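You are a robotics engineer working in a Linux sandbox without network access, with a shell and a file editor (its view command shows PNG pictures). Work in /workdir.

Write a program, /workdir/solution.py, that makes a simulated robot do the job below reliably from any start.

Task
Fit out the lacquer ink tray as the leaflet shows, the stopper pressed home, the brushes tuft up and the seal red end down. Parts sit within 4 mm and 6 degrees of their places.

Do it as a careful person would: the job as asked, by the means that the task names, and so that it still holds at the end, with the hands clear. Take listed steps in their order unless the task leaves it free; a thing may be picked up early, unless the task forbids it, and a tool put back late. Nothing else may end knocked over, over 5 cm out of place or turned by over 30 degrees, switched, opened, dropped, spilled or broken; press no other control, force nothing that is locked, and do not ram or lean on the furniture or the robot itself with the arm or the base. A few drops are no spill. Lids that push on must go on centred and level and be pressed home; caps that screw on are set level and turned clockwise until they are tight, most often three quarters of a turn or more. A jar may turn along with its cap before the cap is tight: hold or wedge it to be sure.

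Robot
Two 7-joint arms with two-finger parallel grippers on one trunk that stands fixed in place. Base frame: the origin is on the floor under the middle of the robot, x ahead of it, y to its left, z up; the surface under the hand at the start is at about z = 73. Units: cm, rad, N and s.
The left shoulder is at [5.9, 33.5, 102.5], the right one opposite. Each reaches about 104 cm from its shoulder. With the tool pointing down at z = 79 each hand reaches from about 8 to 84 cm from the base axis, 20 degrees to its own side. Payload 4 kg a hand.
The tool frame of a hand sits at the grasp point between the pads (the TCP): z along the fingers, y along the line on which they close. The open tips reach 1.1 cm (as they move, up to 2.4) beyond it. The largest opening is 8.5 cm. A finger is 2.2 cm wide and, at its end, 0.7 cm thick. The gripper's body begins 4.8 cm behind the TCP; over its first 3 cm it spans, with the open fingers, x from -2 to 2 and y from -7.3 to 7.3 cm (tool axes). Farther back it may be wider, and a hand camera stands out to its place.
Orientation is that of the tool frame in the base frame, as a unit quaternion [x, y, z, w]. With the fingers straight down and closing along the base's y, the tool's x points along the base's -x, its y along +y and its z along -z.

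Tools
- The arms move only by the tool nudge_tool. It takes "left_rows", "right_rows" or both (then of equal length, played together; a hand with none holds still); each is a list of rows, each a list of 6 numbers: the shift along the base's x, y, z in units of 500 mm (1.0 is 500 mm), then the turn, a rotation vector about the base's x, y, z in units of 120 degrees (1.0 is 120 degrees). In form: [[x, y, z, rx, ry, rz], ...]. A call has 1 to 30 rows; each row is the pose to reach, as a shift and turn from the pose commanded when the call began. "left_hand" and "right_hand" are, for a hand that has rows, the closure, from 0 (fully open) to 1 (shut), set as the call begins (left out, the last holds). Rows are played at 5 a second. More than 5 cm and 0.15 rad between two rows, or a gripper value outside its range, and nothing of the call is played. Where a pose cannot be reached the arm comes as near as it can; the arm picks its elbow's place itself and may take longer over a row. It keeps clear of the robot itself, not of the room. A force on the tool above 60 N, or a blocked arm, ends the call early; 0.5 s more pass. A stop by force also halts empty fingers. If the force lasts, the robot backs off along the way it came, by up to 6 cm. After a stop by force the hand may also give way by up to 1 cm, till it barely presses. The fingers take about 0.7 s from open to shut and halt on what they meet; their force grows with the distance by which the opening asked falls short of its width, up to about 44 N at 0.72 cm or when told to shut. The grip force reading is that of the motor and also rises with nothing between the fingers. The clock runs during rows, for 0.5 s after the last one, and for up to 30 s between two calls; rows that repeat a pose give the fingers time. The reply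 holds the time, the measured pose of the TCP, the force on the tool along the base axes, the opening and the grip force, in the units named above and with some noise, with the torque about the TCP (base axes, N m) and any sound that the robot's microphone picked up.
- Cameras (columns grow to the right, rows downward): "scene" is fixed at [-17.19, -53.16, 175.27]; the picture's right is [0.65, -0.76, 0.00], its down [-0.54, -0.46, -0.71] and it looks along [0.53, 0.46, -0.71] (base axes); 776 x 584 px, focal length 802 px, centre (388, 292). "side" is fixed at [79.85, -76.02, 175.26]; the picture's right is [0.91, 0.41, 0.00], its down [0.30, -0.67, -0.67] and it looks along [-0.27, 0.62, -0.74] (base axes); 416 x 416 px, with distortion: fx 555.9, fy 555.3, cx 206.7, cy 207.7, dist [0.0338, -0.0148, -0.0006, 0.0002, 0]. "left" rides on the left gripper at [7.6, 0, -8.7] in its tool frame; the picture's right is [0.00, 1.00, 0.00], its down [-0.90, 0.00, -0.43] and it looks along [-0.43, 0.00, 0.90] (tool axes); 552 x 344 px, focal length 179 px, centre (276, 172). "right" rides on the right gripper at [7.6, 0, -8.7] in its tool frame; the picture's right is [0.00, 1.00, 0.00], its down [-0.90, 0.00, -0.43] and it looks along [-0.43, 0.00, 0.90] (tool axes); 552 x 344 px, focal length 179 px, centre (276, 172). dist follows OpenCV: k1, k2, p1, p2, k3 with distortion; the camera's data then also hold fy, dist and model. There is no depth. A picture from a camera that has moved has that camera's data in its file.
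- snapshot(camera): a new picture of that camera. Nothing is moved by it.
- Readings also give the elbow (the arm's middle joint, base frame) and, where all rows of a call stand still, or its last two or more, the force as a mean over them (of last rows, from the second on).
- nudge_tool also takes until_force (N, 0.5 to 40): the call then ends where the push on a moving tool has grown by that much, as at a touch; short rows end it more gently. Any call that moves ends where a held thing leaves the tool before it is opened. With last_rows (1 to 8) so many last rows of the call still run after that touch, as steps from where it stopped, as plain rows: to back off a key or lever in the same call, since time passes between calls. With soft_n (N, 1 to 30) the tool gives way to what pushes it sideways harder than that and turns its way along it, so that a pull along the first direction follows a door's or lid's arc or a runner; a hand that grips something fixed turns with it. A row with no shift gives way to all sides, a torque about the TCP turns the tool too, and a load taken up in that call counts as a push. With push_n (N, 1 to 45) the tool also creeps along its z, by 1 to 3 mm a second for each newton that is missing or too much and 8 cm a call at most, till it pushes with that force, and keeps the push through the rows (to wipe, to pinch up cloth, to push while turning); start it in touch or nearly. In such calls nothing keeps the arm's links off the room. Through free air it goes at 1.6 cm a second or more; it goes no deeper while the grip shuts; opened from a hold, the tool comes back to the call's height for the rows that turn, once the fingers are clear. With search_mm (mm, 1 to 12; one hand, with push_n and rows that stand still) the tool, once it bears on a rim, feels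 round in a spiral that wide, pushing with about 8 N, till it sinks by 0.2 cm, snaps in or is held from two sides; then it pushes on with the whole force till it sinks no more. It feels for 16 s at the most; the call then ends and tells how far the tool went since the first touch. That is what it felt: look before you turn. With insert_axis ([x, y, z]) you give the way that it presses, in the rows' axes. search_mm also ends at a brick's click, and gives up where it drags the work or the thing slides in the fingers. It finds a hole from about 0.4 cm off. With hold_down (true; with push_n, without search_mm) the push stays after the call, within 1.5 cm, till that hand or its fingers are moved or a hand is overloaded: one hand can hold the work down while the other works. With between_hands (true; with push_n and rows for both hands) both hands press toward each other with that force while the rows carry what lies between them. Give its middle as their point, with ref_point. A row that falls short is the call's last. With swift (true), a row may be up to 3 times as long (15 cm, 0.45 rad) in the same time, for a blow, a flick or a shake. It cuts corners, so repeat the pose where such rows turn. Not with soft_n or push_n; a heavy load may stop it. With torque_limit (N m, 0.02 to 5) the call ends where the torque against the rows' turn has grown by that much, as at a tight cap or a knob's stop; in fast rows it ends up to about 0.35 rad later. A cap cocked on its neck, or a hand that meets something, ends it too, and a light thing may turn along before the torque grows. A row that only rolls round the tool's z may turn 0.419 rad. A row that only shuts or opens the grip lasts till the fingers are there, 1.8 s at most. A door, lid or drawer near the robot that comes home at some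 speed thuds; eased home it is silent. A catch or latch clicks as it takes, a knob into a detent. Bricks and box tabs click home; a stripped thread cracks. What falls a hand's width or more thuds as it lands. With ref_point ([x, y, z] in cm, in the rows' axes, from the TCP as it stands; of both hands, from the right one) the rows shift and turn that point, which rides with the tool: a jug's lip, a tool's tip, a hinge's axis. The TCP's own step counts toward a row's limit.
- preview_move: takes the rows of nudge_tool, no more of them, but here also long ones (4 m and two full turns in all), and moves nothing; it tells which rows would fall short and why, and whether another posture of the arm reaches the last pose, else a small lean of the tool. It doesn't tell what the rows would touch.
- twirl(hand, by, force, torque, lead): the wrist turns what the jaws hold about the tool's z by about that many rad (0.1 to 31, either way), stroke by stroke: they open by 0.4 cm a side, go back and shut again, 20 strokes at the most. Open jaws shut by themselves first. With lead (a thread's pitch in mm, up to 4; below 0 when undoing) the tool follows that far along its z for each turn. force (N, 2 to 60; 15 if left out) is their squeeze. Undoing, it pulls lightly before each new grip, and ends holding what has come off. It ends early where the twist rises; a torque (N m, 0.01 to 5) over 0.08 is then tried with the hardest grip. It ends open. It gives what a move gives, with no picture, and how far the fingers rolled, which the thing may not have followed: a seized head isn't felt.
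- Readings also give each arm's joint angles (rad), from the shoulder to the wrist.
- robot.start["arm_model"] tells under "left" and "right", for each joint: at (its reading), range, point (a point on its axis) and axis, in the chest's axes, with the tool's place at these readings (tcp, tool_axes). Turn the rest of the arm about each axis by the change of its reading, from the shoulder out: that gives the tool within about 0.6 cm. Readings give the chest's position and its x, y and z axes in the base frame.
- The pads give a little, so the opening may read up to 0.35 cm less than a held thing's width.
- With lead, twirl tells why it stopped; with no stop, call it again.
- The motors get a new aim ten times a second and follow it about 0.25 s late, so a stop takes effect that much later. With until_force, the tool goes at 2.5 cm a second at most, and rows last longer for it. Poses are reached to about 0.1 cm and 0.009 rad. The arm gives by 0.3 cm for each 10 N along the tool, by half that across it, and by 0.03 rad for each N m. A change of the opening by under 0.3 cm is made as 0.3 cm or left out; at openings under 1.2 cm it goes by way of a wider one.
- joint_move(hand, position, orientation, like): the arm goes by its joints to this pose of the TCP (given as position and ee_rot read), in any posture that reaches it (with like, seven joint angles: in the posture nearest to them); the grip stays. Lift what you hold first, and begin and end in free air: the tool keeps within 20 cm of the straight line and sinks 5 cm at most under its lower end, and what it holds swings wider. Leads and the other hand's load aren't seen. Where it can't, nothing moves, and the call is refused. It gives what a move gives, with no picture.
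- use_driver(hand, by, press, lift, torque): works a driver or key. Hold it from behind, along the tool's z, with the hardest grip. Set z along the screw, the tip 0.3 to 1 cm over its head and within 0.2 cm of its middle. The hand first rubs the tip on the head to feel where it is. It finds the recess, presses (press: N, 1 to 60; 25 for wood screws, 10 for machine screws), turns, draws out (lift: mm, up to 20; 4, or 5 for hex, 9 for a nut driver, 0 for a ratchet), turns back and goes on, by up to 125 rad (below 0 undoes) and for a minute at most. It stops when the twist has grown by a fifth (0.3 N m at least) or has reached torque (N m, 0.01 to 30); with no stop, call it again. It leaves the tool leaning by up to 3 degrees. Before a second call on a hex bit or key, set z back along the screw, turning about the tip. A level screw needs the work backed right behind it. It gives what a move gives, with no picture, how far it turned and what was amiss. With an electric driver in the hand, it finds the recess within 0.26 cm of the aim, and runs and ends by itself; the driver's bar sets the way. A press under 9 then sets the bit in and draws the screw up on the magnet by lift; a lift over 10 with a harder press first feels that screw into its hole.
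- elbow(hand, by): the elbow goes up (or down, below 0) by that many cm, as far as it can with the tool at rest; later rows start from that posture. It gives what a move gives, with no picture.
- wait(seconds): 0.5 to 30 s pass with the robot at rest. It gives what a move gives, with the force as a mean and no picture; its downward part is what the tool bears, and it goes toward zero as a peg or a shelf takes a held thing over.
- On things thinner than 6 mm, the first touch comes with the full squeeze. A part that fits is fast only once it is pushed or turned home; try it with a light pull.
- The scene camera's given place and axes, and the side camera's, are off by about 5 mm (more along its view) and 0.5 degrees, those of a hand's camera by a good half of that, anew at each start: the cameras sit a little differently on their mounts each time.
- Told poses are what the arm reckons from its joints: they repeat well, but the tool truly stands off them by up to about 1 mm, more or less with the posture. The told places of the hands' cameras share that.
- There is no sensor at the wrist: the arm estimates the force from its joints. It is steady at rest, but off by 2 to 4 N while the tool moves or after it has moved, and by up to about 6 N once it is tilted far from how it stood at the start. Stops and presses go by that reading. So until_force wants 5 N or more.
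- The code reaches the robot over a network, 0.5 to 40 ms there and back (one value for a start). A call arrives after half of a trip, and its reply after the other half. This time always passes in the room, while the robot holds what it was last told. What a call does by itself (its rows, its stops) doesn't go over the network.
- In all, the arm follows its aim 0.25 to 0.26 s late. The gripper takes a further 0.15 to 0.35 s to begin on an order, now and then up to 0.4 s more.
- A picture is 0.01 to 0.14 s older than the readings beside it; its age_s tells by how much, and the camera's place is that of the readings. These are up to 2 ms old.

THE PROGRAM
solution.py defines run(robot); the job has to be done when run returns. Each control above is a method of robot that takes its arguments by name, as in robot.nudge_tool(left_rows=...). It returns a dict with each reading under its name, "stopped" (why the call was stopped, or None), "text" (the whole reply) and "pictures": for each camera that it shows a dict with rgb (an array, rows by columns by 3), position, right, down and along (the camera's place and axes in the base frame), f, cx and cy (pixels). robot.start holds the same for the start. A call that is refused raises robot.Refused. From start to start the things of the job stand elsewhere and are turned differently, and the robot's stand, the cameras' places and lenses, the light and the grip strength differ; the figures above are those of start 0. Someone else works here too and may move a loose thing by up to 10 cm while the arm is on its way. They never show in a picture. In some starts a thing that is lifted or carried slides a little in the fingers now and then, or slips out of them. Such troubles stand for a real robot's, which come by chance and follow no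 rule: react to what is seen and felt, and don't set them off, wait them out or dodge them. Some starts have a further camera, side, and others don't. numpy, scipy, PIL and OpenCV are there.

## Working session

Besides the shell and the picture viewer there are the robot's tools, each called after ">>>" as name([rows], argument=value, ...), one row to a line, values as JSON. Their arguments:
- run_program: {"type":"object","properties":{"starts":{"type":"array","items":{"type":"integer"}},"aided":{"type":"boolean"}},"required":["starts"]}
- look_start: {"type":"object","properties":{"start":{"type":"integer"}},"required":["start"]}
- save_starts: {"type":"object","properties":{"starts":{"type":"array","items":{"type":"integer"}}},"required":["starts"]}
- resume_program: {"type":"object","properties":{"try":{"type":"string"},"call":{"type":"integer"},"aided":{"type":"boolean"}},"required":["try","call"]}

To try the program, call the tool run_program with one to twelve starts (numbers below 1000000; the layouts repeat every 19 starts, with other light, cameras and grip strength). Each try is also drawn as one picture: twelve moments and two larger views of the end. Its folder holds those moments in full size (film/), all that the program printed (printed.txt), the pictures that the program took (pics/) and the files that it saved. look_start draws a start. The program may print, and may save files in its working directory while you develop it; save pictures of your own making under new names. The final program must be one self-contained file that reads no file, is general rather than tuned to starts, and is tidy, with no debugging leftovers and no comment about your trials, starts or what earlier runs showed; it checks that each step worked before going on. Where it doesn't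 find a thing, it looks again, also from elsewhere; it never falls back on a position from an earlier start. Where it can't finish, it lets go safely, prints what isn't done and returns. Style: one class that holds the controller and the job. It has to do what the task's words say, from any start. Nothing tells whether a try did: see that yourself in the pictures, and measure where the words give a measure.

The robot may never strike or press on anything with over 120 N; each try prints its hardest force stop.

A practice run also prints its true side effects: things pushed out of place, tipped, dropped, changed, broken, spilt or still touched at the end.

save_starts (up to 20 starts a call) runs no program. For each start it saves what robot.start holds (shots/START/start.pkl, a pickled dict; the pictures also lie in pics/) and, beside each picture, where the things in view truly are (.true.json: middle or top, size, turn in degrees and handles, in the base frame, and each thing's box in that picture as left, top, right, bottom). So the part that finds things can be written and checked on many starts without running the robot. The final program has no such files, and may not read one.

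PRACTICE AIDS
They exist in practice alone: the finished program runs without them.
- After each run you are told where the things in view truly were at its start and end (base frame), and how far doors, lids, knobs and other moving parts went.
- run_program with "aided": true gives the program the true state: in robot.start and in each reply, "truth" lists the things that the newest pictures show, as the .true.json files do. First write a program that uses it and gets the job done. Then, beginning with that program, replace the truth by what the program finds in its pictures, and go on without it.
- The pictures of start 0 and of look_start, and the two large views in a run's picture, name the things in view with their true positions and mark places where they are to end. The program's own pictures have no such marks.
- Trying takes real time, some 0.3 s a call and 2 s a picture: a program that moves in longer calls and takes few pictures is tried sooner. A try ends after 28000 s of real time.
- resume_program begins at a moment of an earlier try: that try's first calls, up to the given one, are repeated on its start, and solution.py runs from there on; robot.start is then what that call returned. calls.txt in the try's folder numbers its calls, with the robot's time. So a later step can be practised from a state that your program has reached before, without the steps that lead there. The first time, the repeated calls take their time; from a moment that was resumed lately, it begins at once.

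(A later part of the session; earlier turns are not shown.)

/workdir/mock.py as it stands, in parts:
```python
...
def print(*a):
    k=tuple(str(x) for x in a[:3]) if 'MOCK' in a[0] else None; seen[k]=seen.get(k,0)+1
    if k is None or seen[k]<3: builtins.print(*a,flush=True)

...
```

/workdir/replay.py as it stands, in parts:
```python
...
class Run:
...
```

```bash
cd /workdir; cat src/b_models.py; cat hooks.py; cat lg.sh
```

```text
# ------------------------------------------------------------------------------------- models
# The tray's frame has its origin on the board under the tray's middle, x to the right and y away
# from the robot. A part's frame has its origin under the part's middle.

TABLE_HEIGHT, BOARD, FLOOR, WALL = 73.0, 0.9, 0.6, 2.0
SLOT_X, SLOT_Y = -2.4, 2.5
HOLE_DEPTH = 2.8

# How each material looks beside the board: its brightness, redness and yellowness (all logarithmic),
# and the spreads of its brightness, saturation and hue.
COLOURS = {
    "other": (0.0, 0.1, 0.1, 0.9, 0.35, 0.3),
    "board": (0.0, 0.14, 0.19, 0.22, 0.04, 0.016),
    "table": (0.5, 0.09, 0.21, 0.25, 0.06, 0.018),
    "paper": (0.5, 0.01, 0.0, 0.4, 0.08, 0.05),
    "gripper": (-0.65, 0.01, -0.01, 0.6, 0.07, 0.08),
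    "lacquer": (-1.0, 0.11, 0.01, 0.45, 0.16, 0.08),
    "red lacquer": (-0.46, 0.87, 0.09, 0.3, 0.2, 0.05),
    "beech": (0.0, 0.26, 0.39, 0.28, 0.06, 0.02),
    "paulownia": (0.18, 0.1, 0.215, 0.36, 0.06, 0.022),
    "stone": (-0.45, 0.14, -0.09, 0.45, 0.04, 0.055),
    "wood": (0.1, 0.25, 0.36, 0.5, 0.075, 0.022),
    "white": (0.38, 0.001, 0.015, 0.42, 0.05, 0.05),
    "paste": (-0.59, 1.0, 0.04, 0.25, 0.12, 0.05),
    "cobalt": (-0.25, -0.22, -0.45, 0.25, 0.13, 0.05),
    "copper": (-0.11, 0.49, 0.38, 0.42, 0.15, 0.045),
    "hole": (-1.6, 0.3, 0.15, 0.35, 0.17, 0.12),
    "brass": (-0.18, 0.22, 0.72, 0.45, 0.22, 0.05),
    "vermilion": (-0.25, 0.84, 0.25, 0.35, 0.2, 0.11),
    "walnut": (-0.45, 0.25, 0.19, 0.38, 0.11, 0.04),
    "ebony": (-0.75, 0.19, 0.23, 0.42, 0.14, 0.05),
    "horn": (-0.85, 0.1, 0.1, 0.45, 0.1, 0.05),
    "jade": (0.05, -0.21, 0.24, 0.28, 0.05, 0.055),
    "bamboo": (0.05, 0.2, 0.47, 0.25, 0.06, 0.022),
}
MATERIALS = list(COLOURS)
# Backgrounds that can pass for a material when they are in shadow or mirror the room.
LOOK_ALIKES = {"paulownia": ["table"], "ebony": ["board", "lacquer", "walnut"], "horn": ["board", "lacquer", "walnut"]}
BOARD_COLOUR = -1.15, 0.26, 0.25
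RACK_BASE = block(17.0, 3.0, (0.0, 0.4), "beech", (23.0, 14.0))
# The strokes of the two gold characters on the ink stick, each from one x and y to another.
INSCRIPTION = [(0.03, 1.8, 0.03, 0.4), (-0.45, 1.5, 0.57, 1.5), (-0.65, 1.08, 0.7, 1.08), (-0.38, 1.72, -0.6, 1.33),
               (-0.05, 0.98, -0.63, 0.5), (0.1, 0.98, 0.68, 0.5), (0.03, -0.62, 0.03, -1.9), (-0.48, -0.62, -0.48, -1.0),
               (0.52, -0.62, 0.52, -1.0), (-0.48, -0.62, 0.52, -0.62), (-0.48, -0.98, 0.52, -0.98),
               (-0.52, -1.15, 0.55, -1.15), (-0.65, -1.33, 0.68, -1.33), (-0.6, -1.53, 0.63, -1.53),
               (-0.52, -1.72, 0.55, -1.72), (-0.65, -1.92, 0.68, -1.92)]
CLUTTER = box((-80.0, -40.0), (-16.0, 44.0), (0.0, 7.0), "other")
FINGER_SHADE = box((-1.1, 1.1), (-0.7, 0.7), (-6.0, 2.3), "gripper")


def tray_solids():
    """The floor, the walls, and the linings that have the slots for the dividers."""
    height, slot = (FLOOR, WALL - 0.05), 0.35
    solids = [box((-9.3, 9.3), (-9.5, 9.5), (0.0, FLOOR), "lacquer"),
              box((-8.6, 8.6), (-8.8, 8.8), (0.1, FLOOR + 0.002), "red lacquer")]
    solids += [box(xs, (-9.5, 9.5), height, "lacquer") for xs in ((-9.3, -8.9), (8.5, 9.3))]
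    solids += [box((-9.3, 9.3), ys, height, "lacquer") for ys in ((-9.5, -9.1), (9.1, 9.5))]
    solids.append(box((4.1, 4.5), (-8.7, 8.7), height, "lacquer"))
    for ys in ((-9.2, -8.7), (8.7, 9.2)):
        solids += [box(xs, ys, height, "lacquer") for xs in ((-8.5, SLOT_X - slot), (SLOT_X + slot, 8.5))]
    for xs in ((-9.0, -8.5), (3.7, 4.2)):
        solids += [box(xs, ys, height, "lacquer") for ys in ((-9.2, SLOT_Y - slot), (SLOT_Y + slot, 9.2))]
    return solids


def fixture_solids():
    """The board's rack, cleats and stopper block."""
    solids = [block(17.0, 3.0, (0.0, 3.2), "beech", (23.0, 14.0)),
              block(1.8, 1.8, (0.0, 1.2), "beech", (-27.6, 15.0))]
    solids += [block(4.0, 0.6, (0.0, 0.8), "beech", (-17.0, y)) for y in (8.5, 13.5)]
    solids += [block(2.4, 0.4, (0.0, 0.5), "beech", (x * reach, y + side))
               for y, reach in ((14.0, 4.5), (18.0, 7.1)) for x in (-1, 1) for side in (-0.55, 0.55)]
    return solids


def ground_solids():
    """The board, the table, and the room that the leaflet takes."""
    return [box((-33.0, 33.0), (-12.0, 20.0), (-BOARD, 0.0), "board"),
            box((-80.0, 39.0), (-16.0, 44.0), (-4.0, -BOARD), "table"),
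            wedge((-21.0, 21.0), [(22.1, -BOARD), (41.5, -BOARD), (38.0, 25.6), (37.2, 25.6)], "paper")]


def gripper_solids(gap):
    """The gripper and the wrist in the tool's frame; the two pads come first."""
    tip, half = fingertip(gap), gap / 2
    outline = [(-1.1, tip - 3.75), (1.1, tip - 3.75), (1.1, tip - 0.4), (0.7, tip), (-0.7, tip), (-1.1, tip - 0.4)]
    knuckle = (5.9 + 0.16 * gap, -5.8 - 0.3 * gap)
    finger = [prism(*([(x, y, z) for x, z in outline] for y in (half + 0.7, half)), "gripper"),
              box((-0.8, 0.8), (half + 0.7, half + 1.3), (tip - 4.2, tip - 0.6), "gripper"),
              wedge((-1.4, 1.4), [(half + 0.1, tip - 4.9), (half + 3.0, tip - 4.9), (half + 2.9, tip - 3.7),
                                  (half + 1.2, tip - 2.9), (half + 0.1, tip - 3.7)], "gripper"),
              wedge((-1.95, 1.95), [(0.6, -9.0), (knuckle[0], knuckle[1] - 1.0), (knuckle[0], knuckle[1] + 0.5),
                                    (half + 2.9, tip - 4.2), (half + 0.1, tip - 3.9), (0.6, -5.5)], "gripper")]
    pairs = zip(finger, placed(turn("z", 180), finger))
    return [solid for pair in pairs for solid in pair] + [
        prism([(-3.1, -4.2, -9.5), (3.1, -4.2, -9.5), (3.1, 4.2, -9.5), (-3.1, 4.2, -9.5)],
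              [(-2.0, -3.2, -4.8), (2.0, -3.2, -4.8), (2.0, 3.2, -4.8), (-2.0, 3.2, -4.8)], "gripper"),
        drum(3.9, (-24.0, -9.5), "gripper"), drum(5.2, (-37.0, -24.0), "gripper"),
        box((3.7, 9.5), (-1.3, 1.3), (-11.8, -7.7), "gripper"),
        box((3.0, 7.4), (-4.6, 4.6), (-16.0, -13.5), "gripper"),
        box((-5.6, -3.1), (-1.5, 1.5), (-11.3, -7.8), "gripper")]


def fingertip(gap):
    """How far the fingers reach beyond the tool's point at this opening."""
    return np.sqrt(5.71 ** 2 - (gap / 2 - 0.49) ** 2) - 3.2


def pinch(width, xs, zs, frame=np.eye(4), span=(-30.0, 30.0), passing=False):
    """Two sides of a part that the pads can take, closing along the frame's y.

    They bear on the rectangle of xs and zs, and must themselves stay within the span of z.
    A passing hold serves only to offer the part to the other hand.
    """
    return SimpleNamespace(width=width, xs=xs, zs=zs, frame=frame, span=span, passing=passing)


def mark(strokes, blur, reach, height, colour):
    """A pattern of strokes on a part's top, which shows as a change toward this colour."""
    axes = [np.linspace(-half, half, 2 * round(1.5 * half / blur) + 1) for half in reach]
    points = np.stack(np.meshgrid(*axes, [height]), -1)[:, :, 0]
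    ink = np.vstack([np.linspace(stroke[:2], stroke[2:], 30) for stroke in strokes])
    distances = np.linalg.norm(points[..., None, :2] - ink, axis=-1).min(-1)
    return SimpleNamespace(points=points, pattern=np.exp(-(distances / blur) ** 2 / 2), colour=np.array(colour))


def kit():
    """The tray and its parts, in the order in which they are looked for.

    A part has its seat in the frame of its host and goes in by its depth; the fingers may leave it the last
    allowance of that way. It is the same after 1 / turns of a full turn, and can lie in any of its attitudes,
    the usual one first. It is easily taken for its twins; its mark or detail tells them apart, and is seen
    best from its aspects. The fingers should take it near its balance point, the more so the heavier it is.
    """
    def part(solids, host, seat, depth, turns, pinches, attitudes=(), twins=(), aspects=((0, 0, 1), (0, 0, -1)),
             marked=None, detail=None, heft=0.15, balance=None, spacing=0.3):
        model = model_of(solids, spacing)
        centre = model.middle if balance is None else np.array([0.0, 0.0, balance])
        return SimpleNamespace(
            **vars(model), host=host, seat=seat, depth=depth, allowance=min(depth - 0.5, 0.9),
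            pinches=pinches, heft=heft, balance=centre,
            symmetries=np.array([turn("z", 360 * k / turns) for k in range(turns)]), attitudes=attitudes or [erect],
            twins=[shift(*centre) @ twin @ shift(*-centre) for twin in twins], aspects=unit(np.array(aspects, float)),
            mark=marked, detail=model_of(detail, 0.12) if detail else model)

    def divider(length, notch_at, bridge, seat, turns):
        solids = [box((-length / 2, notch_at - 0.36), (-0.29, 0.29), (0.0, 1.4), "paulownia"),
                  box((notch_at + 0.36, length / 2), (-0.29, 0.29), (0.0, 1.4), "paulownia"),
                  block(0.74, 0.58, bridge, "paulownia", (notch_at, 0.0))]
        pinches = [pinch(0.6, (-length / 2, length / 2), (0.0, 1.4))]
        pinches += [pinch(1.4, (x, x), (-0.29, 0.29), shift(z=0.7) @ turn("x", 90), passing=True) for x in (-4.6, 4.6)]
        return part(solids, "tray", seat, 1.4, turns, pinches, [erect, turn("x", 90)],
                    flips[1:2] if turns == 2 else flips, around[::2], heft=0.3)

    def dish(floor, inner, zs, material, seat_x, turns, **more):
        walls = [box(xs, (-5.28, 5.28), zs, material) for xs in ((-2.77, -inner[0]), (inner[0], 2.77))]
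        walls += [box((-inner[0], inner[0]), ys, zs, material) for ys in ((-5.28, -inner[1]), (inner[1], 5.28))]
        return part([floor, *walls], "tray", shift(seat_x, -3.25, FLOOR), 1.4, turns,
                    [pinch(5.58, (-5.28, 5.28), (0.0, zs[1]), across)], spacing=0.4, **more)

    def brush(radius, ferrule, belly, length, material, seat_y):
        solids = [drum(radius, (0.0, ferrule), material), drum(radius, (ferrule, ferrule + 1.5), "horn"),
                  drum(radius, (ferrule + 1.5, belly), "white"), drum((radius, 0.08), (belly, length), "white")]
        return part(solids, "stand", shift(0, seat_y, 3.6 - HOLE_DEPTH), HOLE_DEPTH, 24,
                    [pinch(2 * radius, (0.0, 0.0), (0.0, ferrule), span=(0.0, ferrule))], [erect, turn("y", 90)],
                    aspects=around, balance=6.0, spacing=0.45)

    erect, across, flips = np.eye(4), turn("z", 90), [turn(axis, 180) for axis in "zxy"]
    around = [(0, 1, 0), (1, 0, 0), (0, -1, 0), (-1, 0, 0)]
    basin = wedge((-2.2, 2.2), [(-4.7, 0.0), (4.7, 0.0), (4.7, 1.3), (1.7, 2.2), (-4.7, 2.2)], "stone")
    well = mark([(-2, 3.2, -2, 4.4), (-2, 4.4, 2, 4.4), (2, 4.4, 2, 3.2)], 0.6, (1.9, 4.3), 2.2, (-1, 0, 0))
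    inscription = mark(INSCRIPTION, 0.08, (0.9, 2.3), 1.49, (1, -0.33, 0.33))
    spout = placed(shift(1.66, 0.0, 2.22) @ turn("y", 40), [drum((0.22, 0.17), (0.0, 1.38), "copper")])
    holes = [block(1.7, 1.7, (3.59, 3.603), "hole", (0.0, -6.3))]
    holes += [drum(radius, (3.59, 3.603), "hole", (0.0, y)) for radius, y in ((0.63, 6.3), (0.53, 2.1), (0.43, -2.1))]
    return {
        "tray": part(tray_solids(), None, None, 0.0, 1, [], spacing=0.7),
        "stand": part([block(3.76, 17.0, (0.0, 3.6), "walnut"), *holes], "tray", shift(6.5, 0, FLOOR), 1.4, 1,
                      [pinch(3.8, (-8.5, 8.5), (0.0, 3.6), across)], twins=flips[:1], heft=0.5, spacing=0.4),
        "inkstone": dish(basin, (2.2, 4.7), (0.0, 2.48), "stone", 0.8, 1, twins=flips[:1], marked=well, heft=1.2),
        "rest": dish(block(5.54, 10.56, (0.0, 1.9), "wood"), (1.25, 4.37), (1.9, 2.38), "wood", -5.6, 2, heft=0.5),
        "pot": part([drum(2.6, (0.1, 1.4), "white"), drum(2.3, (0.0, 0.1), "white"), drum(2.1, (1.3, 1.403), "paste"),
                     *hoop(2.1, 2.6, (1.4, 2.47), "white")], "tray", shift(-5.6, 5.75, FLOOR), 1.4, 24,
                    [pinch(5.2, (0.0, 0.0), (0.1, 2.47))], heft=0.5),
        "lid": part([drum((1.9, 2.05), (0.0, 0.5), "white"), drum(2.6, (0.5, 0.8), "cobalt"),
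                     drum((2.6, 0.73), (0.8, 1.28), "cobalt"), drum(0.73, (1.28, 2.5), "white")],
                    "pot", shift(z=1.97), 0.5, 24, [pinch(1.48, (0.0, 0.0), (1.3, 2.5), span=(1.35, 30.0))], heft=0.5),
        "dropper": part([drum(2.5, (0.0, 2.15), "copper"), drum((2.45, 0.8), (2.15, 2.5), "copper"),
                         drum(0.8, (2.5, 3.5), "copper"), drum(0.4, (3.49, 3.503), "hole"), *spout],
                        "tray", shift(0.8, 5.75, FLOOR), 1.4, 1,
                        [pinch(1.6, (0.0, 0.0), (2.5, 3.5), turn("z", yaw), (2.6, 30.0)) for yaw in (0, -30, 30)],
                        twins=[turn("z", yaw) for yaw in range(2, 360, 2)], aspects=[(-1, 0, 2)], detail=spout,
                        heft=0.5, balance=2.0, spacing=0.25),
        "seal": part([block(1.58, 1.58, (0.003, 6.2), "jade"), block(1.5, 1.5, (0.0, 0.03), "paste")],
                     "stand", shift(0, -6.3, 3.6 - HOLE_DEPTH), HOLE_DEPTH, 4, [pinch(1.6, (-0.8, 0.8), (0.0, 6.2))],
                     [erect, turn("y", 90)], flips[1:2], spacing=0.25),
        "ink stick": part([block(2.18, 8.38, (0.0, 1.49), "vermilion")], "rest", shift(z=1.9), 0.5, 1,
                          [pinch(2.2, (-4.19, 4.19), (0.0, 1.49), across),
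                           pinch(1.5, (-4.19, 4.19), (-1.09, 1.09), shift(z=0.745) @ across @ turn("x", 90))],
                          [erect, turn("y", 90), turn("x", 90)], flips, [(0, 0, 1)], inscription, heft=0.3),
        "bamboo brush": brush(0.6, 13.5, 16.7, 19.1, "bamboo", 6.3),
        "black brush": brush(0.5, 12.4, 14.9, 17.4, "ebony", 2.1),
        "red brush": brush(0.4, 11.45, 13.85, 15.7, "vermilion", -2.1),
        "long divider": divider(17.98, SLOT_Y, (0.7, 1.4), shift(SLOT_X, 0, FLOOR) @ turn("z", 90), 1),
        "short divider": divider(12.78, 0.0, (0.0, 0.7), shift(SLOT_X, SLOT_Y, FLOOR), 2),
        "stopper": part([drum((0.28, 0.35), (0.0, 0.12), "brass"), drum(0.35, (0.12, 0.8), "brass"),
                         drum(0.75, (0.8, 1.02), "brass"), drum((0.38, 0.65), (1.02, 1.55), "brass"),
                         drum(0.65, (1.55, 2.38), "brass")], "dropper", shift(z=2.7), 0.8, 24,
                        [pinch(1.3, (0.0, 0.0), (1.55, 2.3), span=(1.05, 30.0)),
                         pinch(2.38, (0.0, 0.0), (0.0, 0.0), shift(z=1.19) @ turn("x", 90))],
                        [turn("y", -94), erect], aspects=around, balance=1.7, spacing=0.14),
    }


# ======================================================================= development only
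import pickle, sys, time, traceback
np.set_printoptions(precision=2, suppress=True, linewidth=250)
_NAME = {'purple inkstone': 'inkstone', 'ink stick rest': 'rest', 'vermilion ink stick': 'ink stick', 'copper water dropper': 'dropper',
         'seal paste pot': 'pot', 'blue porcelain lid': 'lid', 'walnut brush stand': 'stand', 'bamboo writing brush': 'bamboo brush',
         'black writing brush': 'black brush', 'red writing brush': 'red brush', 'green stone seal': 'seal', 'brass stopper': 'stopper',
         'lacquer ink tray': 'tray'}
_Q = []
_quality = quality
def quality(totals, trust=0.0):
    _Q.append(_quality(totals, trust)); return _Q[-1]
class TimeUp(Exception): pass
class DevJob(InkTrayJob):
    def __init__(s, robot):
        s.logf = open('log.txt', 'w'); s.states = []; s.truth = {}; s.events = []; s.name = ''; s.verbose = False; s.given_up = set()
        class Tap:
            def __getattr__(_, k): return getattr(robot, k)
            def snapshot(_, camera): s.snap = robot.snapshot(camera=camera); return s.snap
        super().__init__(Tap())
    def p(s, *a): print('%5.0f' % s.reading['t'], *a, file=s.logf, flush=True)
    def ev(s, *a): s.p('!!', *a); s.events.append('%.0f ' % s.reading['t'] + ' '.join(map(str, a)))
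    def q(s): r = np.array(_Q); _Q.clear(); return r
    def err(s, n):
        t = s.truth.get(n)
        if t is None or n not in s.poses: return ''
        part, pose = s.parts[n], s.poses[n]; per = 360 / len(part.symmetries)
        dy = (np.degrees(np.arctan2(pose[1, 0], pose[0, 0])) - t['yaw'] + per / 2) % per - per / 2 if per > 20 else 0
        return 'err %s yaw %.1f tilt %.1f/%d' % (carry(pose, part.middle) - t['centre'], dy, np.degrees(np.arccos(np.clip(pose[2, 2], -1, 1))), t['tilt'])
    def command(s, control, **k):
        if s.reading['t'] > LIMIT: raise TimeUp
        try: super().command(control, **k)
        finally:
            r, h = s.reading, s.hand; sound = [x for x in r if 'sound' in x or 'heard' in x]
            if r['stopped'] or sound or s.verbose or k.get('until_force', 9.0) != 9.0 or control != 'nudge_tool':
                s.p('    ', control[:5], h[0], {a: b for a, b in k.items() if a in ('until_force', 'push_n')}, np.array(r[h + '_position']), 'F', r[h + '_force'], 'T', r[h + '_ft_torque'], 'gap', r[h + '_finger_gap'], r[h + '_finger_force'],
                    (r['stopped'] or '').split('): ')[-1][:45], [(x, r[x]) for x in sound])
                if sound and 'snap' not in str(r[sound[0]]): s.ev('sound', r[sound[0]])
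            extra = [l for l in r['text'].split('\n') if l and l.split(':')[0] not in r and not l.startswith('stopped')]
            if extra: s.p('     text', ' | '.join(extra)[:200])
    def look(s, hand=None):
        v = super().look(hand); hand = v.hand
        for t in s.snap.get('truth') or []: s.truth[_NAME.get(t['name'], t['name'])] = t
        s.states.append(dict(tag=sys._getframe(1).f_code.co_name, name=s.name, hand=hand, tool=v.tool, gap=v.gap, number=v.number, t=s.reading['t'],
                             poses=dict(s.poses), since=dict(s.since), done=list(s.done), more=dict(missing=set(s.missing), staged=set(s.staged)), cameras=dict(s.cameras), board=s.board, colours=dict(s.board_colours),
                             held=s.held, hold=s.hold, grasp=s.grasp, width=s.width, truth=dict(s.truth), joints=s.reading[hand + '_joint angles'],
                             lens={k: x for k, x in s.snap['pictures'][hand].items() if k != 'rgb'}))
        s.p('  look', v.number, s.states[-1]['tag'], hand[0]); _Q.clear()
        return v
    def travel(s, goal, gap=None):
        super().travel(goal, gap); d = difference(s.tool(), goal); a, c = postures(s.hand, goal)
        s.p('    travel', s.hand[0], goal[:3, 3], goal[:3, 2], 'miss', d[:3], np.round(d[3:] * 1000), 'q', np.array(s.reading[s.hand + '_joint angles']), a[4:], 'c %.1f' % c)
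    def swing_to(s, goal, gap): s.ev('swing', s.name); s.p('    from', s.tool()[:3, 3], s.tool()[:3, 2], s.reading[s.hand + '_joint angles'], 'to', goal[:3, 3], goal[:3, 2]); super().swing_to(goal, gap)
    def trim(s, goal, slack):
        s.trims = [difference(s.tool(), goal)]; super().trim(goal, slack)
        s.p('    trim %.2f' % slack, len(s.trims) - 1, ' '.join('%d' % x for x in np.round(s.trims[-1] * [100, 100, 100, 1000, 1000, 1000])))
    def correct_camera(s, views):
        c = s.cameras[s.hand]; super().correct_camera(views); s.p('cal', s.hand, difference(np.eye(4), inverse(c) @ s.cameras[s.hand]) * [1, 1, 1, 57, 57, 57], s.err('tray'))
    def find(s, n, views, area, count=10):
        pose, fit = super().find(n, views, area, count)
        if count < 10: del _Q[:-1]; return pose, fit
        old = s.poses.get(n); s.poses[n] = pose; s.p('find', n, len(views), 'q %.2f' % fit, s.err(n)); _Q.clear()
        if old is None: del s.poses[n]
        else: s.poses[n] = old
        return pose, fit
    def track(s, n):
        r = super().track(n); s.p('  track', n, r, s.q(), s.err(n)); return r
    def search(s, n, k): s.ev('search', n, k); super().search(n, k)
    def pass_over(s, n):
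        s.ev('pass', n); s.verbose = True
        try: super().pass_over(n)
        finally: s.verbose = False
    def set_down(s, places): s.ev('set down', s.held); super().set_down(places)
    def resolve(s, n):
        r = super().resolve(n); s.p('  resolve', n, r, s.err(n)); t = s.truth.get(n); part = s.parts[n]
        if t and t['tilt'] < 45 and part.twins:
            c = [s.poses[n] @ w for w in (np.eye(4), *part.twins)]
            k = int(np.argmin([min(np.linalg.norm(difference(p @ y, turn('z', t['yaw']))[3:]) for y in part.symmetries) for p in c]))
            if np.linalg.norm(difference(c[0], c[k])[3:]) > 0.08: s.ev('twin wrong', n, bool(r), round(np.degrees(np.linalg.norm(difference(c[0], c[k])[3:]))))
        return r
    def take(s, n, plan):
        s.p('take', n, plan.hand, 'cost %.1f' % plan.cost, 'lean %.0f' % angle(plan.tool[:3, 2], np.array([0, 0, -1.])), 'gap', plan.gap, 'skew' * int(plan.skew[1, 1] < 1), 'grasp', plan.grasp[:3, 3], plan.grasp[:3, 2], s.err(n))
        super().take(n, plan); s.p('  held', s.gap(), s.reading[s.hand + '_finger_force'], s.reading[s.hand + '_force'])
    def sight_load(s, view, touched=False):
        g = s.grasp; super().sight_load(view, touched); pads = shift(z=fingertip(s.width) - .8); d = difference(pads, s.hold @ inverse(g) @ pads)
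        s.p('  load', s.q(), d[:3], np.degrees(d[3:]), s.err(s.held))
        if not np.allclose(s.grasp, g, atol=0.003): s.ev('slid', s.held, d[:3], np.round(np.degrees(d[4]), 1))
    def sight_seat(s, n, view):
        old = s.seat(n)
        try: seat = super().sight_seat(n, view)
        finally: q = s.q()
        d = difference(old, seat); s.p('  seat', q, d[:3], np.degrees(d[3:]), s.err(s.parts[n].host)); return seat
    def glide(s, goal, pace=1.5, **k):
        r = super().glide(goal, pace, **k)
        if sys._getframe(1).f_code.co_name == 'trim': s.trims.append(difference(s.tool(), goal))
        if s.held and 'until_force' in k and sys._getframe(1).f_code.co_name == 'insert':
            h = (s.poses[s.held] - s.seat(s.held))[:3, 3]; s.p('  sunk to', h); s.probes += 1
        return r
    def insert(s, n):
        s.probes = 0
        try: return super().insert(n)
        finally:
            if s.probes > 1: s.ev('probes', n, s.probes)
    def press(s, n):
        s.verbose = True
        try: super().press(n)
        finally: s.verbose = False
    def seated(s, n, view):
        r = super().seated(n, view); s.p('  seated', n, r, s.q(), 'misfit %.2f' % s.misfit(n, s.poses[n], s.seat(n)), s.err(n))
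        if not r: s.ev('unseated', n)
        return r
    def attempt(s, n):
        s.p('=== attempt', n); s.tries += 1
        if s.tries > TRIES: raise StopIteration
        try: return super().attempt(n)
        except RuntimeError as e: s.ev('FAIL', n, str(e)[:60]); raise
    def fit(s, n):
        s.name = n; s.tries = 0
        if n in s.given_up: return
        try: super().fit(n)
        except (RuntimeError, StopIteration): s.ev('GAVE UP', n); s.given_up.add(n)
def run(robot):
    job = DevJob(robot)
    try: job.run()
    except TimeUp: job.ev('TIME UP')
    except Exception: job.ev(traceback.format_exc()[-500:])
    finally:
        pickle.dump(job.states, open('states.pkl', 'wb')); open('events.txt', 'w').write('\n'.join(job.events) + '\n'); print(len(job.events), 'events, t', job.reading['t'], 'cpu', round(time.process_time()))
#!/bin/bash
# lg.sh run from to [grep -v pattern]
awk -v a=$2 -v b=$3 '$1>=a && $1<=b' /workdir/runs/$1/log.txt | grep -v -E "${4:-travel|look }" | sed -E 's/ +/ /g; s/\[ /[/g; s/the force on the tool changed by as much as a/FORCE/; s/ \[\]$//; s/\{.until_force.: ([0-9]+).0\}/u\1/; s/ T \[[^]]*\]//' | cut -c1-${W:-150}
```

```bash
cd /workdir; grep -n "=== attempt" runs/013_start23/log.txt | awk '{printf "%s:%s%s ", $2,$5,$6}'; echo; W=190 ./lg.sh 013_start23 335 470 "travel|look |trim"
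```

```text
65:shortdivider 121:longdivider 157:inkstone 185:rest 208:rest 252:pot 283:dropper 329:lid 360:stopper 391:stopper 443:inkstick 472:stand 502:bamboobrush 551:blackbrush 580:redbrush 609:seal 648:inkstone 662:lid 667:dropper 675:stopper 677:inkstick 686:bamboobrush 692:blackbrush 736:blackbrush 741:redbrush 744:seal 
 337 track lid True [0.83 0.83 0.83 0.83] err [-0.01 -0.05 0.05] yaw 0.0 tilt 0.1/0
 337 resolve lid True err [-0.01 -0.05 0.05] yaw 0.0 tilt 0.1/0
 342 track lid True [0.84 0.84 0.84 0.84] err [-0.01 -0.05 0.05] yaw 0.0 tilt 0.0/0
 342 resolve lid True err [-0.01 -0.05 0.05] yaw 0.0 tilt 0.0/0
 342 take lid right cost 1.7 lean 0 gap 3.08 grasp [-0. 0. 3.9] [0. 0. -1.] err [-0.01 -0.05 0.05] yaw 0.0 tilt 0.0/0
 346 nudge r u8 [37.91 -40.51 77.87] F [-1.5, -0.1, 0.8] gap 3.12 0.0
 349 held 1.48 31.1 [1.4, 1.4, -1.0]
 353 load [] [0.08 -0.02 0.05] [-0.07 -1.96 0.01] err [0.07 -0. 0.01] yaw 0.0 tilt 2.3/1
 353 seat [0.69 0.69] [0.05 -0.03 -0. ] [-0.04 0.03 0.1 ] err [0.05 -0. 0.09] yaw 0.0 tilt 0.0/0
 354 load [] [0.06 -0.01 -0.01] [0.04 -0.4 -0.01] err [0.12 0.03 0.11] yaw 0.0 tilt 1.1/2
 354 seat [0.64 0.64] [0.04 -0.06 -0. ] [-0.05 0.05 0.26] err [0.09 -0.07 0.09] yaw 0.0 tilt 0.0/0
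 357 nudge r u6 [46.75 -2.45 80.39] F [1.3, 0.7, -1.3] gap 1.48 30.7 the force on the tool changed by as much as w
 357 sunk to [-0.02 0.05 0.01]
 360 seat [0.53 0.52] [-0.03 -0.02 0. ] [-0. 0. -0.15] err [0.07 -0.08 0.09] yaw 0.0 tilt 0.0/0
 360 seated lid True [0.8 0.8] misfit 0.11 err [0.03 0.02 0.09] yaw 0.0 tilt 0.1/0
 360 === attempt stopper
 365 track stopper True [0.59 0.6 0.6 0.6 ] err [-0.02 -0.03 0.03] yaw 0.0 tilt 94.0/94
 365 resolve stopper True err [-0.02 -0.03 0.03] yaw 0.0 tilt 94.0/94
 374 track stopper True [0.49 0.48 0.49 0.48] err [-0.03 -0.04 0.02] yaw 0.0 tilt 94.0/94
 374 resolve stopper True err [-0.03 -0.04 0.02] yaw 0.0 tilt 94.0/94
 374 take stopper right cost 3.0 lean 4 gap 3.98 grasp [1.12 -1.72 1.19] [-0.71 0.71 -0. ] err [-0.03 -0.04 0.02] yaw 0.0 tilt 94.0/94
 379 nudge r u8 [50.02 4.8 76.59] F [0.3, -1.0, 0.2] gap 3.93 0.0
 381 held 2.39 30.7 [0.1, -1.2, -2.9]
 381 !! set down stopper
 386 load [] [0.02 -0.02 0.02] [-0.02 0.25 0.06] err [-0.01 -0.04 0.01] yaw 0.0 tilt 94.0/93
 388 nudge r u6 [39.86 14.49 76.55] F [0.8, -0.2, -2.4] gap 2.39 31.3 the force on the tool changed by as much as w
 391 === attempt stopper
 395 track stopper True [0.59 0.59 0.59 0.59] err [0.02 -0.06 0.02] yaw 0.0 tilt 94.0/94
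 395 resolve stopper True err [0.02 -0.06 0.02] yaw 0.0 tilt 94.0/94
 403 track stopper True [0.57 0.55 0.57 0.55] err [-0.03 -0.05 -0.01] yaw 0.0 tilt 94.0/94
 403 resolve stopper True err [-0.03 -0.05 -0.01] yaw 0.0 tilt 94.0/94
 403 take stopper right cost 4.2 lean 49 gap 2.9000000000000004 grasp [-1.75 0. 3.35] [0.71 0. -0.71] err [-0.03 -0.05 -0.01] yaw 0.0 tilt 94.0/94
 406 nudge r u8 [41.1 12.73 76.27] F [0.2, 1.6, 4.0] gap 2.89 0.0
 409 held 1.33 31.1 [3.7, 1.7, -2.5]
 414 load [] [0.04 -0.02 0.02] [0.04 0.93 -0.02] err [0.08 -0.01 -0.02] yaw 0.0 tilt 1.1/4
 414 seat [0.75 0.75] [0.04 -0.05 0.03] [-0.05 -0.05 -0.32] err [-0. -0.01 0.07] yaw 0.2 tilt 0.0/0
 416 load [] [0.03 -0.02 0.02] [0.07 0.52 -0.05] err [-0.02 0.05 0. ] yaw 0.0 tilt 0.6/4
 416 seat [0.72 0.72] [-0.05 -0.03 0.04] [-0.1 -0.07 -0.37] err [-0.05 -0.05 0.07] yaw -0.1 tilt 0.0/0
 421 nudge r u6 [46.37 -7.07 81.23] F [0.0, -1.2, -2.8] gap 1.33 30.8 the force on the tool changed by as much as w
 421 sunk to [0.08 -0. 0.63]
 422 load [] [0.04 -0.03 0.03] [0.06 1.02 -0.03] err [0.01 0.04 0.02] yaw 0.0 tilt 0.3/3
 422 seat [0.72 0.71] [-0.02 -0.1 0.03] [-0.11 -0.06 0.7 ] err [0.03 -0.06 0.07] yaw -1.4 tilt 0.0/0
 425 nudge r u6 [46.23 -7.26 80.71] F [-1.4, -3.9, -0.9] gap 1.33 30.7 the force on the tool changed by as much as w
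 425 sunk to [-0.02 -0.07 0.1 ]
 428 !! probes stopper 2
 428 seat [0.78 0.77] [-0.04 -0.11 0.04] [-0.05 -0.06 -0.07] err [-0.01 0.03 0.07] yaw -2.5 tilt 0.0/0
 428 seated stopper True [0.5 0.51] misfit 0.37 err [-0.05 0.05 -0.07] yaw 0.0 tilt 0.1/0
 431 nudge r {} [46.64 -8.98 83.64] F [-0.9, -0.2, -2.4] gap 0.0 23.1
 432 nudge r u9 [46.62 -8.97 82.87] F [2.0, 1.3, -1.5] gap 0.0 23.0
 434 nudge r u7 [46.67 -8.95 82.12] F [-0.2, 1.2, 0.7] gap 0.0 20.7 the force on the tool changed by as much as w
 435 nudge r {} [46.66 -8.94 82.11] F [0.3, 0.3, 2.6] gap 0.0 20.1
 436 nudge r {} [46.67 -8.92 82.1 ] F [-0.4, -0.5, 6.9] gap 0.0 20.8
 437 nudge r {} [46.67 -8.93 82.08] F [0.3, -0.5, 10.8] gap 0.0 21.2
 438 nudge r {} [46.69 -8.95 81.98] F [-1.0, -0.6, 13.1] gap 0.0 21.3 [('heard', 'snap')]
 439 nudge r {} [46.67 -8.95 81.97] F [0.6, -0.7, 15.6] gap 0.0 21.2
 441 nudge r {} [46.56 -9.02 85.6 ] F [1.3, -0.3, -0.9] gap 0.0 23.1
 443 seat [0.79 0.79] [-0.13 -0.04 0.02] [0. 0.06 0.69] err [0.07 -0.01 0.07] yaw -1.8 tilt 0.0/0
 443 seated stopper True [0.65 0.67] misfit 0.30 err [0.06 0.09 0.01] yaw 0.0 tilt 0.1/0
 443 === attempt ink stick
 448 track ink stick True [0.72 0.72 0.75 0.72] err [0.04 -0.05 -0.11] yaw 179.6 tilt 19.4/18
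 448 resolve ink stick True err [0.04 -0.05 -0.11] yaw -0.4 tilt 19.4/18
 454 track ink stick True [0.63 0.71 0.63 0.71] err [0.02 -0.05 -0.09] yaw -0.4 tilt 18.9/18
 454 resolve ink stick True err [0.02 -0.05 -0.09] yaw -0.4 tilt 18.9/18
 454 take ink stick right cost 1.7 lean 19 gap 3.8000000000000003 grasp [-0. -0. 3.17] [0. 0. -1.] err [0.02 -0.05 -0.09] yaw -0.4 tilt 18.9/18
 458 nudge r u8 [53.78 12.74 77.03] F [1.0, -1.0, -1.0] gap 3.85 0.1
 461 held 2.21 30.9 [0.7, -0.9, -3.5]
 464 load [] [-0.02 0.01 -0. ] [0.01 -0.83 -0.01] err [-0. -0.04 0.07] yaw 0.0 tilt 0.6/1
 464 seat [0.67 0.67] [0.05 -0.07 0.03] [0.01 -0.02 -0.1 ] err [-0.03 -0.02 -0.01] yaw -0.1 tilt 0.0/0
 466 load [] [-0.02 -0. 0.03] [0.01 -0.06 -0.11] err [0.01 -0.08 -0.02] yaw 0.1 tilt 1.2/1
 466 seat [0.73 0.73] [-0.01 0.01 0.02] [-0. -0.02 0.05] err [-0.03 -0.01 -0.01] yaw -0.0 tilt 0.0/0
 470 nudge r u6 [37.94 -2.47 79.52] F [1.1, 0.5, 0.0] gap 2.21 31.0 the force on the tool changed by as much as w
 470 sunk to [0.05 -0.05 0.01]
```

```bash
cd /workdir; W=170 ./lg.sh 013_start23 283 329 "travel|look "; echo; W=170 ./lg.sh 013_start23 644 750 "travel|look |trim|nudge"; ./py - <<'E'
from replay import *
for r in ('013_start23','013_start20','013_start31'):
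    R=Run(r); last=None
    for s in R.S:
        t=s['truth'].get('dropper'); y=s['truth'].get('tray')
        if t and y:
            k=(tuple(np.round(np.array(t['centre'])-y['centre'],2)),t['yaw'],y['yaw'],tuple(y['centre'][:2]))
            if k!=last and s['t']>250: print(r[-2:],round(s['t']),s['name'],s['tag'],*k)
            last=k
E
```

```text
 283 seat [0.59 0.59] [0.04 -0.02 -0.01] [-0.01 0.04 -0.03] err [0.02 0. -0.02] yaw -0.2 tilt 0.0/0
 283 seated pot True [0.68 0.63] misfit 0.25 err [0.07 -0.05 0.09] yaw 0.0 tilt 0.7/0
 283 === attempt dropper
 293 track dropper True [0.62 0.62 0.62 0.62] err [-0.1 -0.07 0.06] yaw -58.8 tilt 0.0/0
 293 resolve dropper True err [-0.04 -0. 0.06] yaw 1.2 tilt 0.0/0
 304 track dropper True [0.68 0.7 0.69 0.7 ] err [-0.03 -0. 0.07] yaw 1.3 tilt 0.0/0
 304 resolve dropper True err [-0.03 -0. 0.07] yaw 1.3 tilt 0.0/0
 304 take dropper left cost 2.2 lean 0 gap 3.2 grasp [-0.15 0. 5.18] [0. 0. -1.] err [-0.03 -0. 0.07] yaw 1.3 tilt 0.0/0
 304 trim 0.20 0 -2 1 2 1 8 -3
 308 nudge l u8 [50.1 21.72 79.06] F [-0.5, -1.6, -0.6] gap 3.25 0.1
 308 trim 0.14 0 4 3 4 3 -4 3
 311 held 1.61 30.6 [-0.2, -1.0, -1.0]
 321 load [] [-0.02 0.04 -0.05] [-0.01 -0.07 -0.02] err [-0.03 -0.03 0.03] yaw 0.5 tilt 0.3/1
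 321 seat [0.67 0.67] [-0.04 0.06 -0.01] [-0.03 -0.02 0.27] err [-0.03 0.04 -0.02] yaw 0.0 tilt 0.0/0
 323 trim 0.16 1 3 -3 6 1 0 -5
 323 load [] [-0.03 0.03 -0.05] [0.03 0.49 0.08] err [-0.02 -0.01 0.09] yaw 0.2 tilt 0.5/0
 323 seat [0.67 0.68] [0.02 0.02 0.01] [-0.04 0.03 0.06] err [-0. 0.05 -0.02] yaw 0.1 tilt 0.0/0
 324 trim 0.06 1 -4 0 -6 0 -3 -2
 326 nudge l u6 [46.82 -8.64 79.62] F [-0.5, -1.6, 1.3] gap 1.61 30.7 the force on the tool changed by as much as w
 326 sunk to [0.11 -0.04 0.03]
 329 seat [0.66 0.66] [-0. -0.01 -0.01] [-0. -0.06 -0.14] err [-0.01 0.05 -0.02] yaw -0.0 tilt 0.0/0
 329 seated dropper True [0.76 0.76] misfit 0.19 err [-0.05 0.04 0.07] yaw 0.5 tilt 0.1/0
 329 === attempt lid

 646 sunk to [0.08 0.07 0.07]
 648 seat [0.72 0.72] [0. -0.01 0.02] [0.01 -0.01 -0.04] err [-0.05 -0.06 0.04] yaw -0.2 tilt 0.0/0
 648 seated seal True [0.75 0.75] misfit 0.28 err [0.04 -0.1 -0.03] yaw -1.9 tilt 0.0/0
 648 === attempt inkstone
 662 seat [0.56 0.58] [-0.02 0.03 -0.01] [-0.06 0.09 0.45] err [0.03 -0. -0.02] yaw 0.1 tilt 0.0/0
 662 seated inkstone True [0.89 0.85] misfit 0.29 err [0. -0.01 0.04] yaw 0.6 tilt 0.1/0
 662 === attempt lid
 667 seat [0.53 0.5 ] [-0.06 -0.02 0. ] [0.05 -0.02 -0.16] err [-0.06 -0.05 0.09] yaw 0.0 tilt 0.0/0
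 667 seated lid True [0.83 0.84] misfit 0.21 err [0.01 -0.07 0.15] yaw 0.0 tilt 0.4/0
 667 === attempt dropper
 675 seat [0.65 0.66] [-0.05 -0.05 0.02] [0.01 -0.01 -0.17] err [-0.01 -0.03 -0.02] yaw -0.1 tilt 0.0/0
 675 seated dropper True [0.59 0.77] misfit 0.73 err [0.07 0.13 0.23] yaw 0.6 tilt 0.9/0
 675 === attempt stopper
 677 seat [0.73 0.74] [-0.01 0.04 -0. ] [-0.1 -0.08 0.02] err [0.03 0.19 0.23] yaw 0.6 tilt 0.0/0
 677 seated stopper True [0.5 0.5] misfit 0.22 err [0.05 0.25 0.14] yaw 0.0 tilt 0.8/0
 677 === attempt ink stick
 686 seat [0.69 0.69] [-0.03 0.01 0.04] [-0.31 0.04 0.3 ] err [-0.08 0.03 -0.01] yaw 0.2 tilt 0.0/0
 686 seated ink stick True [0.7 0.64] misfit 0.29 err [0.02 0.01 -0. ] yaw 0.4 tilt 0.7/0
 686 === attempt bamboo brush
 692 seat [0.76 0.76] [-0.01 0.04 0.01] [0.02 0.02 -0.24] err [-0.1 0.04 0.04] yaw -0.1 tilt 0.0/0
 692 seated bamboo brush True [0.61 0.55] misfit 0.37 err [0.04 0.01 0.01] yaw 0.0 tilt 0.2/0
 692 === attempt black brush
 694 seat [0.74 0.74] [-0.03 0. 0.03] [0.04 0.04 -0.33] err [-0.12 0.05 0.04] yaw -0.5 tilt 0.0/0
 694 seated black brush False [0.33 0.43] misfit 0.56 err [-0.04 -0.27 -0.06] yaw 0.0 tilt 0.0/0
 694 !! unseated black brush
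 695 track black brush True [0.4 0.39 0.39 0.39] err [-0.21 -0.09 0.38] yaw 0.0 tilt 1.9/0
 695 resolve black brush True err [-0.21 -0.09 0.38] yaw 0.0 tilt 1.9/0
 695 seat [0.75 0.75] [-0.05 -0.02 0.02] [0.05 0.08 -0.01] err [-0.17 0.04 0.04] yaw -0.5 tilt 0.0/0
 695 seated black brush False [0.35 0.42] misfit 1.29 err [-0.21 -0.09 0.38] yaw 0.0 tilt 1.9/0
 695 !! unseated black brush
 712 track black brush True [0.61 0.55 0.61 0.55] err [-0.05 -0.08 0.09] yaw 0.0 tilt 0.2/0
 712 resolve black brush True err [-0.05 -0.08 0.09] yaw 0.0 tilt 0.2/0
 712 take black brush right cost 2.1 lean 45 gap 2.6 grasp [-1.45 0. 7.2 ] [0.71 0. -0.71] err [-0.05 -0.08 0.09] yaw 0.0 tilt 0.2/0
 724 held 0.96 31.0 [-0.3, 2.0, -2.2]
 727 load [] [-0.01 0. 0.01] [-0.02 -0.85 0.01] err [0.02 0. -0.01] yaw 0.0 tilt 0.9/0
 727 seat [0.32 0.32] [0.09 -0. -0.04] [0.16 -0.11 0.31] err [-0.08 0.03 0.04] yaw -0.2 tilt 0.0/0
 729 load [] [-0.02 0.01 0. ] [-0.04 -1.15 0.04] err [-0.03 0. 0.09] yaw 0.0 tilt 0.7/0
 729 seat [0.39 0.39] [0.01 -0.03 -0.02] [0.18 -0.08 -0.24] err [-0.08 0.01 0.04] yaw -0.4 tilt 0.0/0
 733 sunk to [0.05 -0.01 0.13]
 736 seat [0.34 0.34] [0.04 -0.13 -0.03] [0.12 -0.01 -0.39] err [-0.04 -0. 0.04] yaw -0.8 tilt 0.0/0
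 736 seated black brush False [0.48 0.58] misfit 0.43 err [-0.03 0.05 0.07] yaw 0.0 tilt 0.2/0
 736 !! unseated black brush
 736 === attempt black brush
 741 track black brush True [0.4 0.36 0.39 0.36] err [0. 0.04 -0.19] yaw 0.0 tilt 0.4/0
 741 resolve black brush True err [0. 0.04 -0.19] yaw 0.0 tilt 0.4/0
 741 seat [0.83 0.83] [-0.01 -0.04 0.01] [0.1 -0.05 0.12] err [-0.05 -0.05 0.04] yaw -0.7 tilt 0.0/0
 741 seated black brush True [0.3 0.33] misfit 0.23 err [-0.04 -0. -0.04] yaw 0.0 tilt 0.2/0
 741 === attempt red brush
 744 seat [0.82 0.82] [-0.07 -0. 0.02] [0.12 -0.08 0.03] err [-0.12 -0.04 0.04] yaw -0.6 tilt 0.0/0
 744 seated red brush True [0.52 0.5 ] misfit 0.12 err [0. -0.06 0.03] yaw 0.0 tilt 0.3/0
 744 === attempt seal
 747 seat [0.69 0.7 ] [-0.08 -0.01 0.07] [0.09 -0.09 0. ] err [-0.2 -0.06 0.04] yaw -0.6 tilt 0.0/0
 747 seated seal True [0.55 0.74] misfit 0.68 err [-0.01 -0. -0.19] yaw -1.0 tilt 2.0/0
23 321 dropper insert (np.float64(5.9), np.float64(-0.9), np.float64(5.3)) -91.0 -90.0 (41.0, -8.1)
23 323 dropper insert (np.float64(5.7), np.float64(-0.8), np.float64(3.4)) -90.0 -90.0 (41.0, -8.1)
23 329 dropper move (np.float64(5.8), np.float64(-0.8), np.float64(1.3)) -90.0 -90.0 (41.0, -8.1)
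23 360 lid move (np.float64(5.8), np.float64(-0.9), np.float64(1.3)) -90.0 -90.0 (41.0, -8.0)
23 422 stopper insert (np.float64(5.7), np.float64(-1.0), np.float64(1.3)) -88.0 -90.0 (41.0, -8.0)
23 428 stopper move (np.float64(5.7), np.float64(-1.2), np.float64(1.3)) -87.0 -90.0 (41.0, -8.0)
23 443 stopper peek (np.float64(5.5), np.float64(-1.2), np.float64(1.3)) -87.0 -90.0 (41.0, -8.0)
20 302 dropper insert (np.float64(5.7), np.float64(-0.9), np.float64(5.2)) -89.0 -90.0 (46.0, 1.9)
20 304 dropper insert (np.float64(5.8), np.float64(-0.9), np.float64(3.4)) -90.0 -90.0 (46.0, 1.9)
20 312 dropper move (np.float64(5.8), np.float64(-0.9), np.float64(1.3)) -90.0 -90.0 (46.0, 1.9)
20 384 stopper move (np.float64(5.7), np.float64(-1.0), np.float64(1.3)) -90.0 -90.0 (46.0, 1.9)
20 410 stopper peek (np.float64(5.3), np.float64(-0.7), np.float64(1.3)) -90.0 -90.0 (46.1, 1.9)
20 677 dropper insert (np.float64(5.7), np.float64(-1.0), np.float64(5.3)) -85.0 -90.0 (46.1, 1.9)
20 679 dropper insert (np.float64(5.6), np.float64(-0.9), np.float64(3.4)) -84.0 -90.0 (46.1, 1.9)
20 688 dropper move (np.float64(5.7), np.float64(-0.9), np.float64(1.3)) -84.0 -90.0 (46.1, 1.9)
31 292 dropper insert (np.float64(5.9), np.float64(-1.0), np.float64(5.1)) -90.0 -90.0 (46.0, 2.0)
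31 294 dropper insert (np.float64(5.8), np.float64(-0.8), np.float64(3.6)) -90.0 -90.0 (46.0, 2.0)
31 300 dropper move (np.float64(5.9), np.float64(-0.9), np.float64(1.3)) -90.0 -90.0 (46.0, 2.0)
31 391 stopper move (np.float64(5.9), np.float64(-0.8), np.float64(1.3)) -90.0 -90.0 (46.0, 2.0)
31 415 stopper peek (np.float64(5.7), np.float64(-0.8), np.float64(1.3)) -90.0 -90.0 (46.1, 2.0)
```

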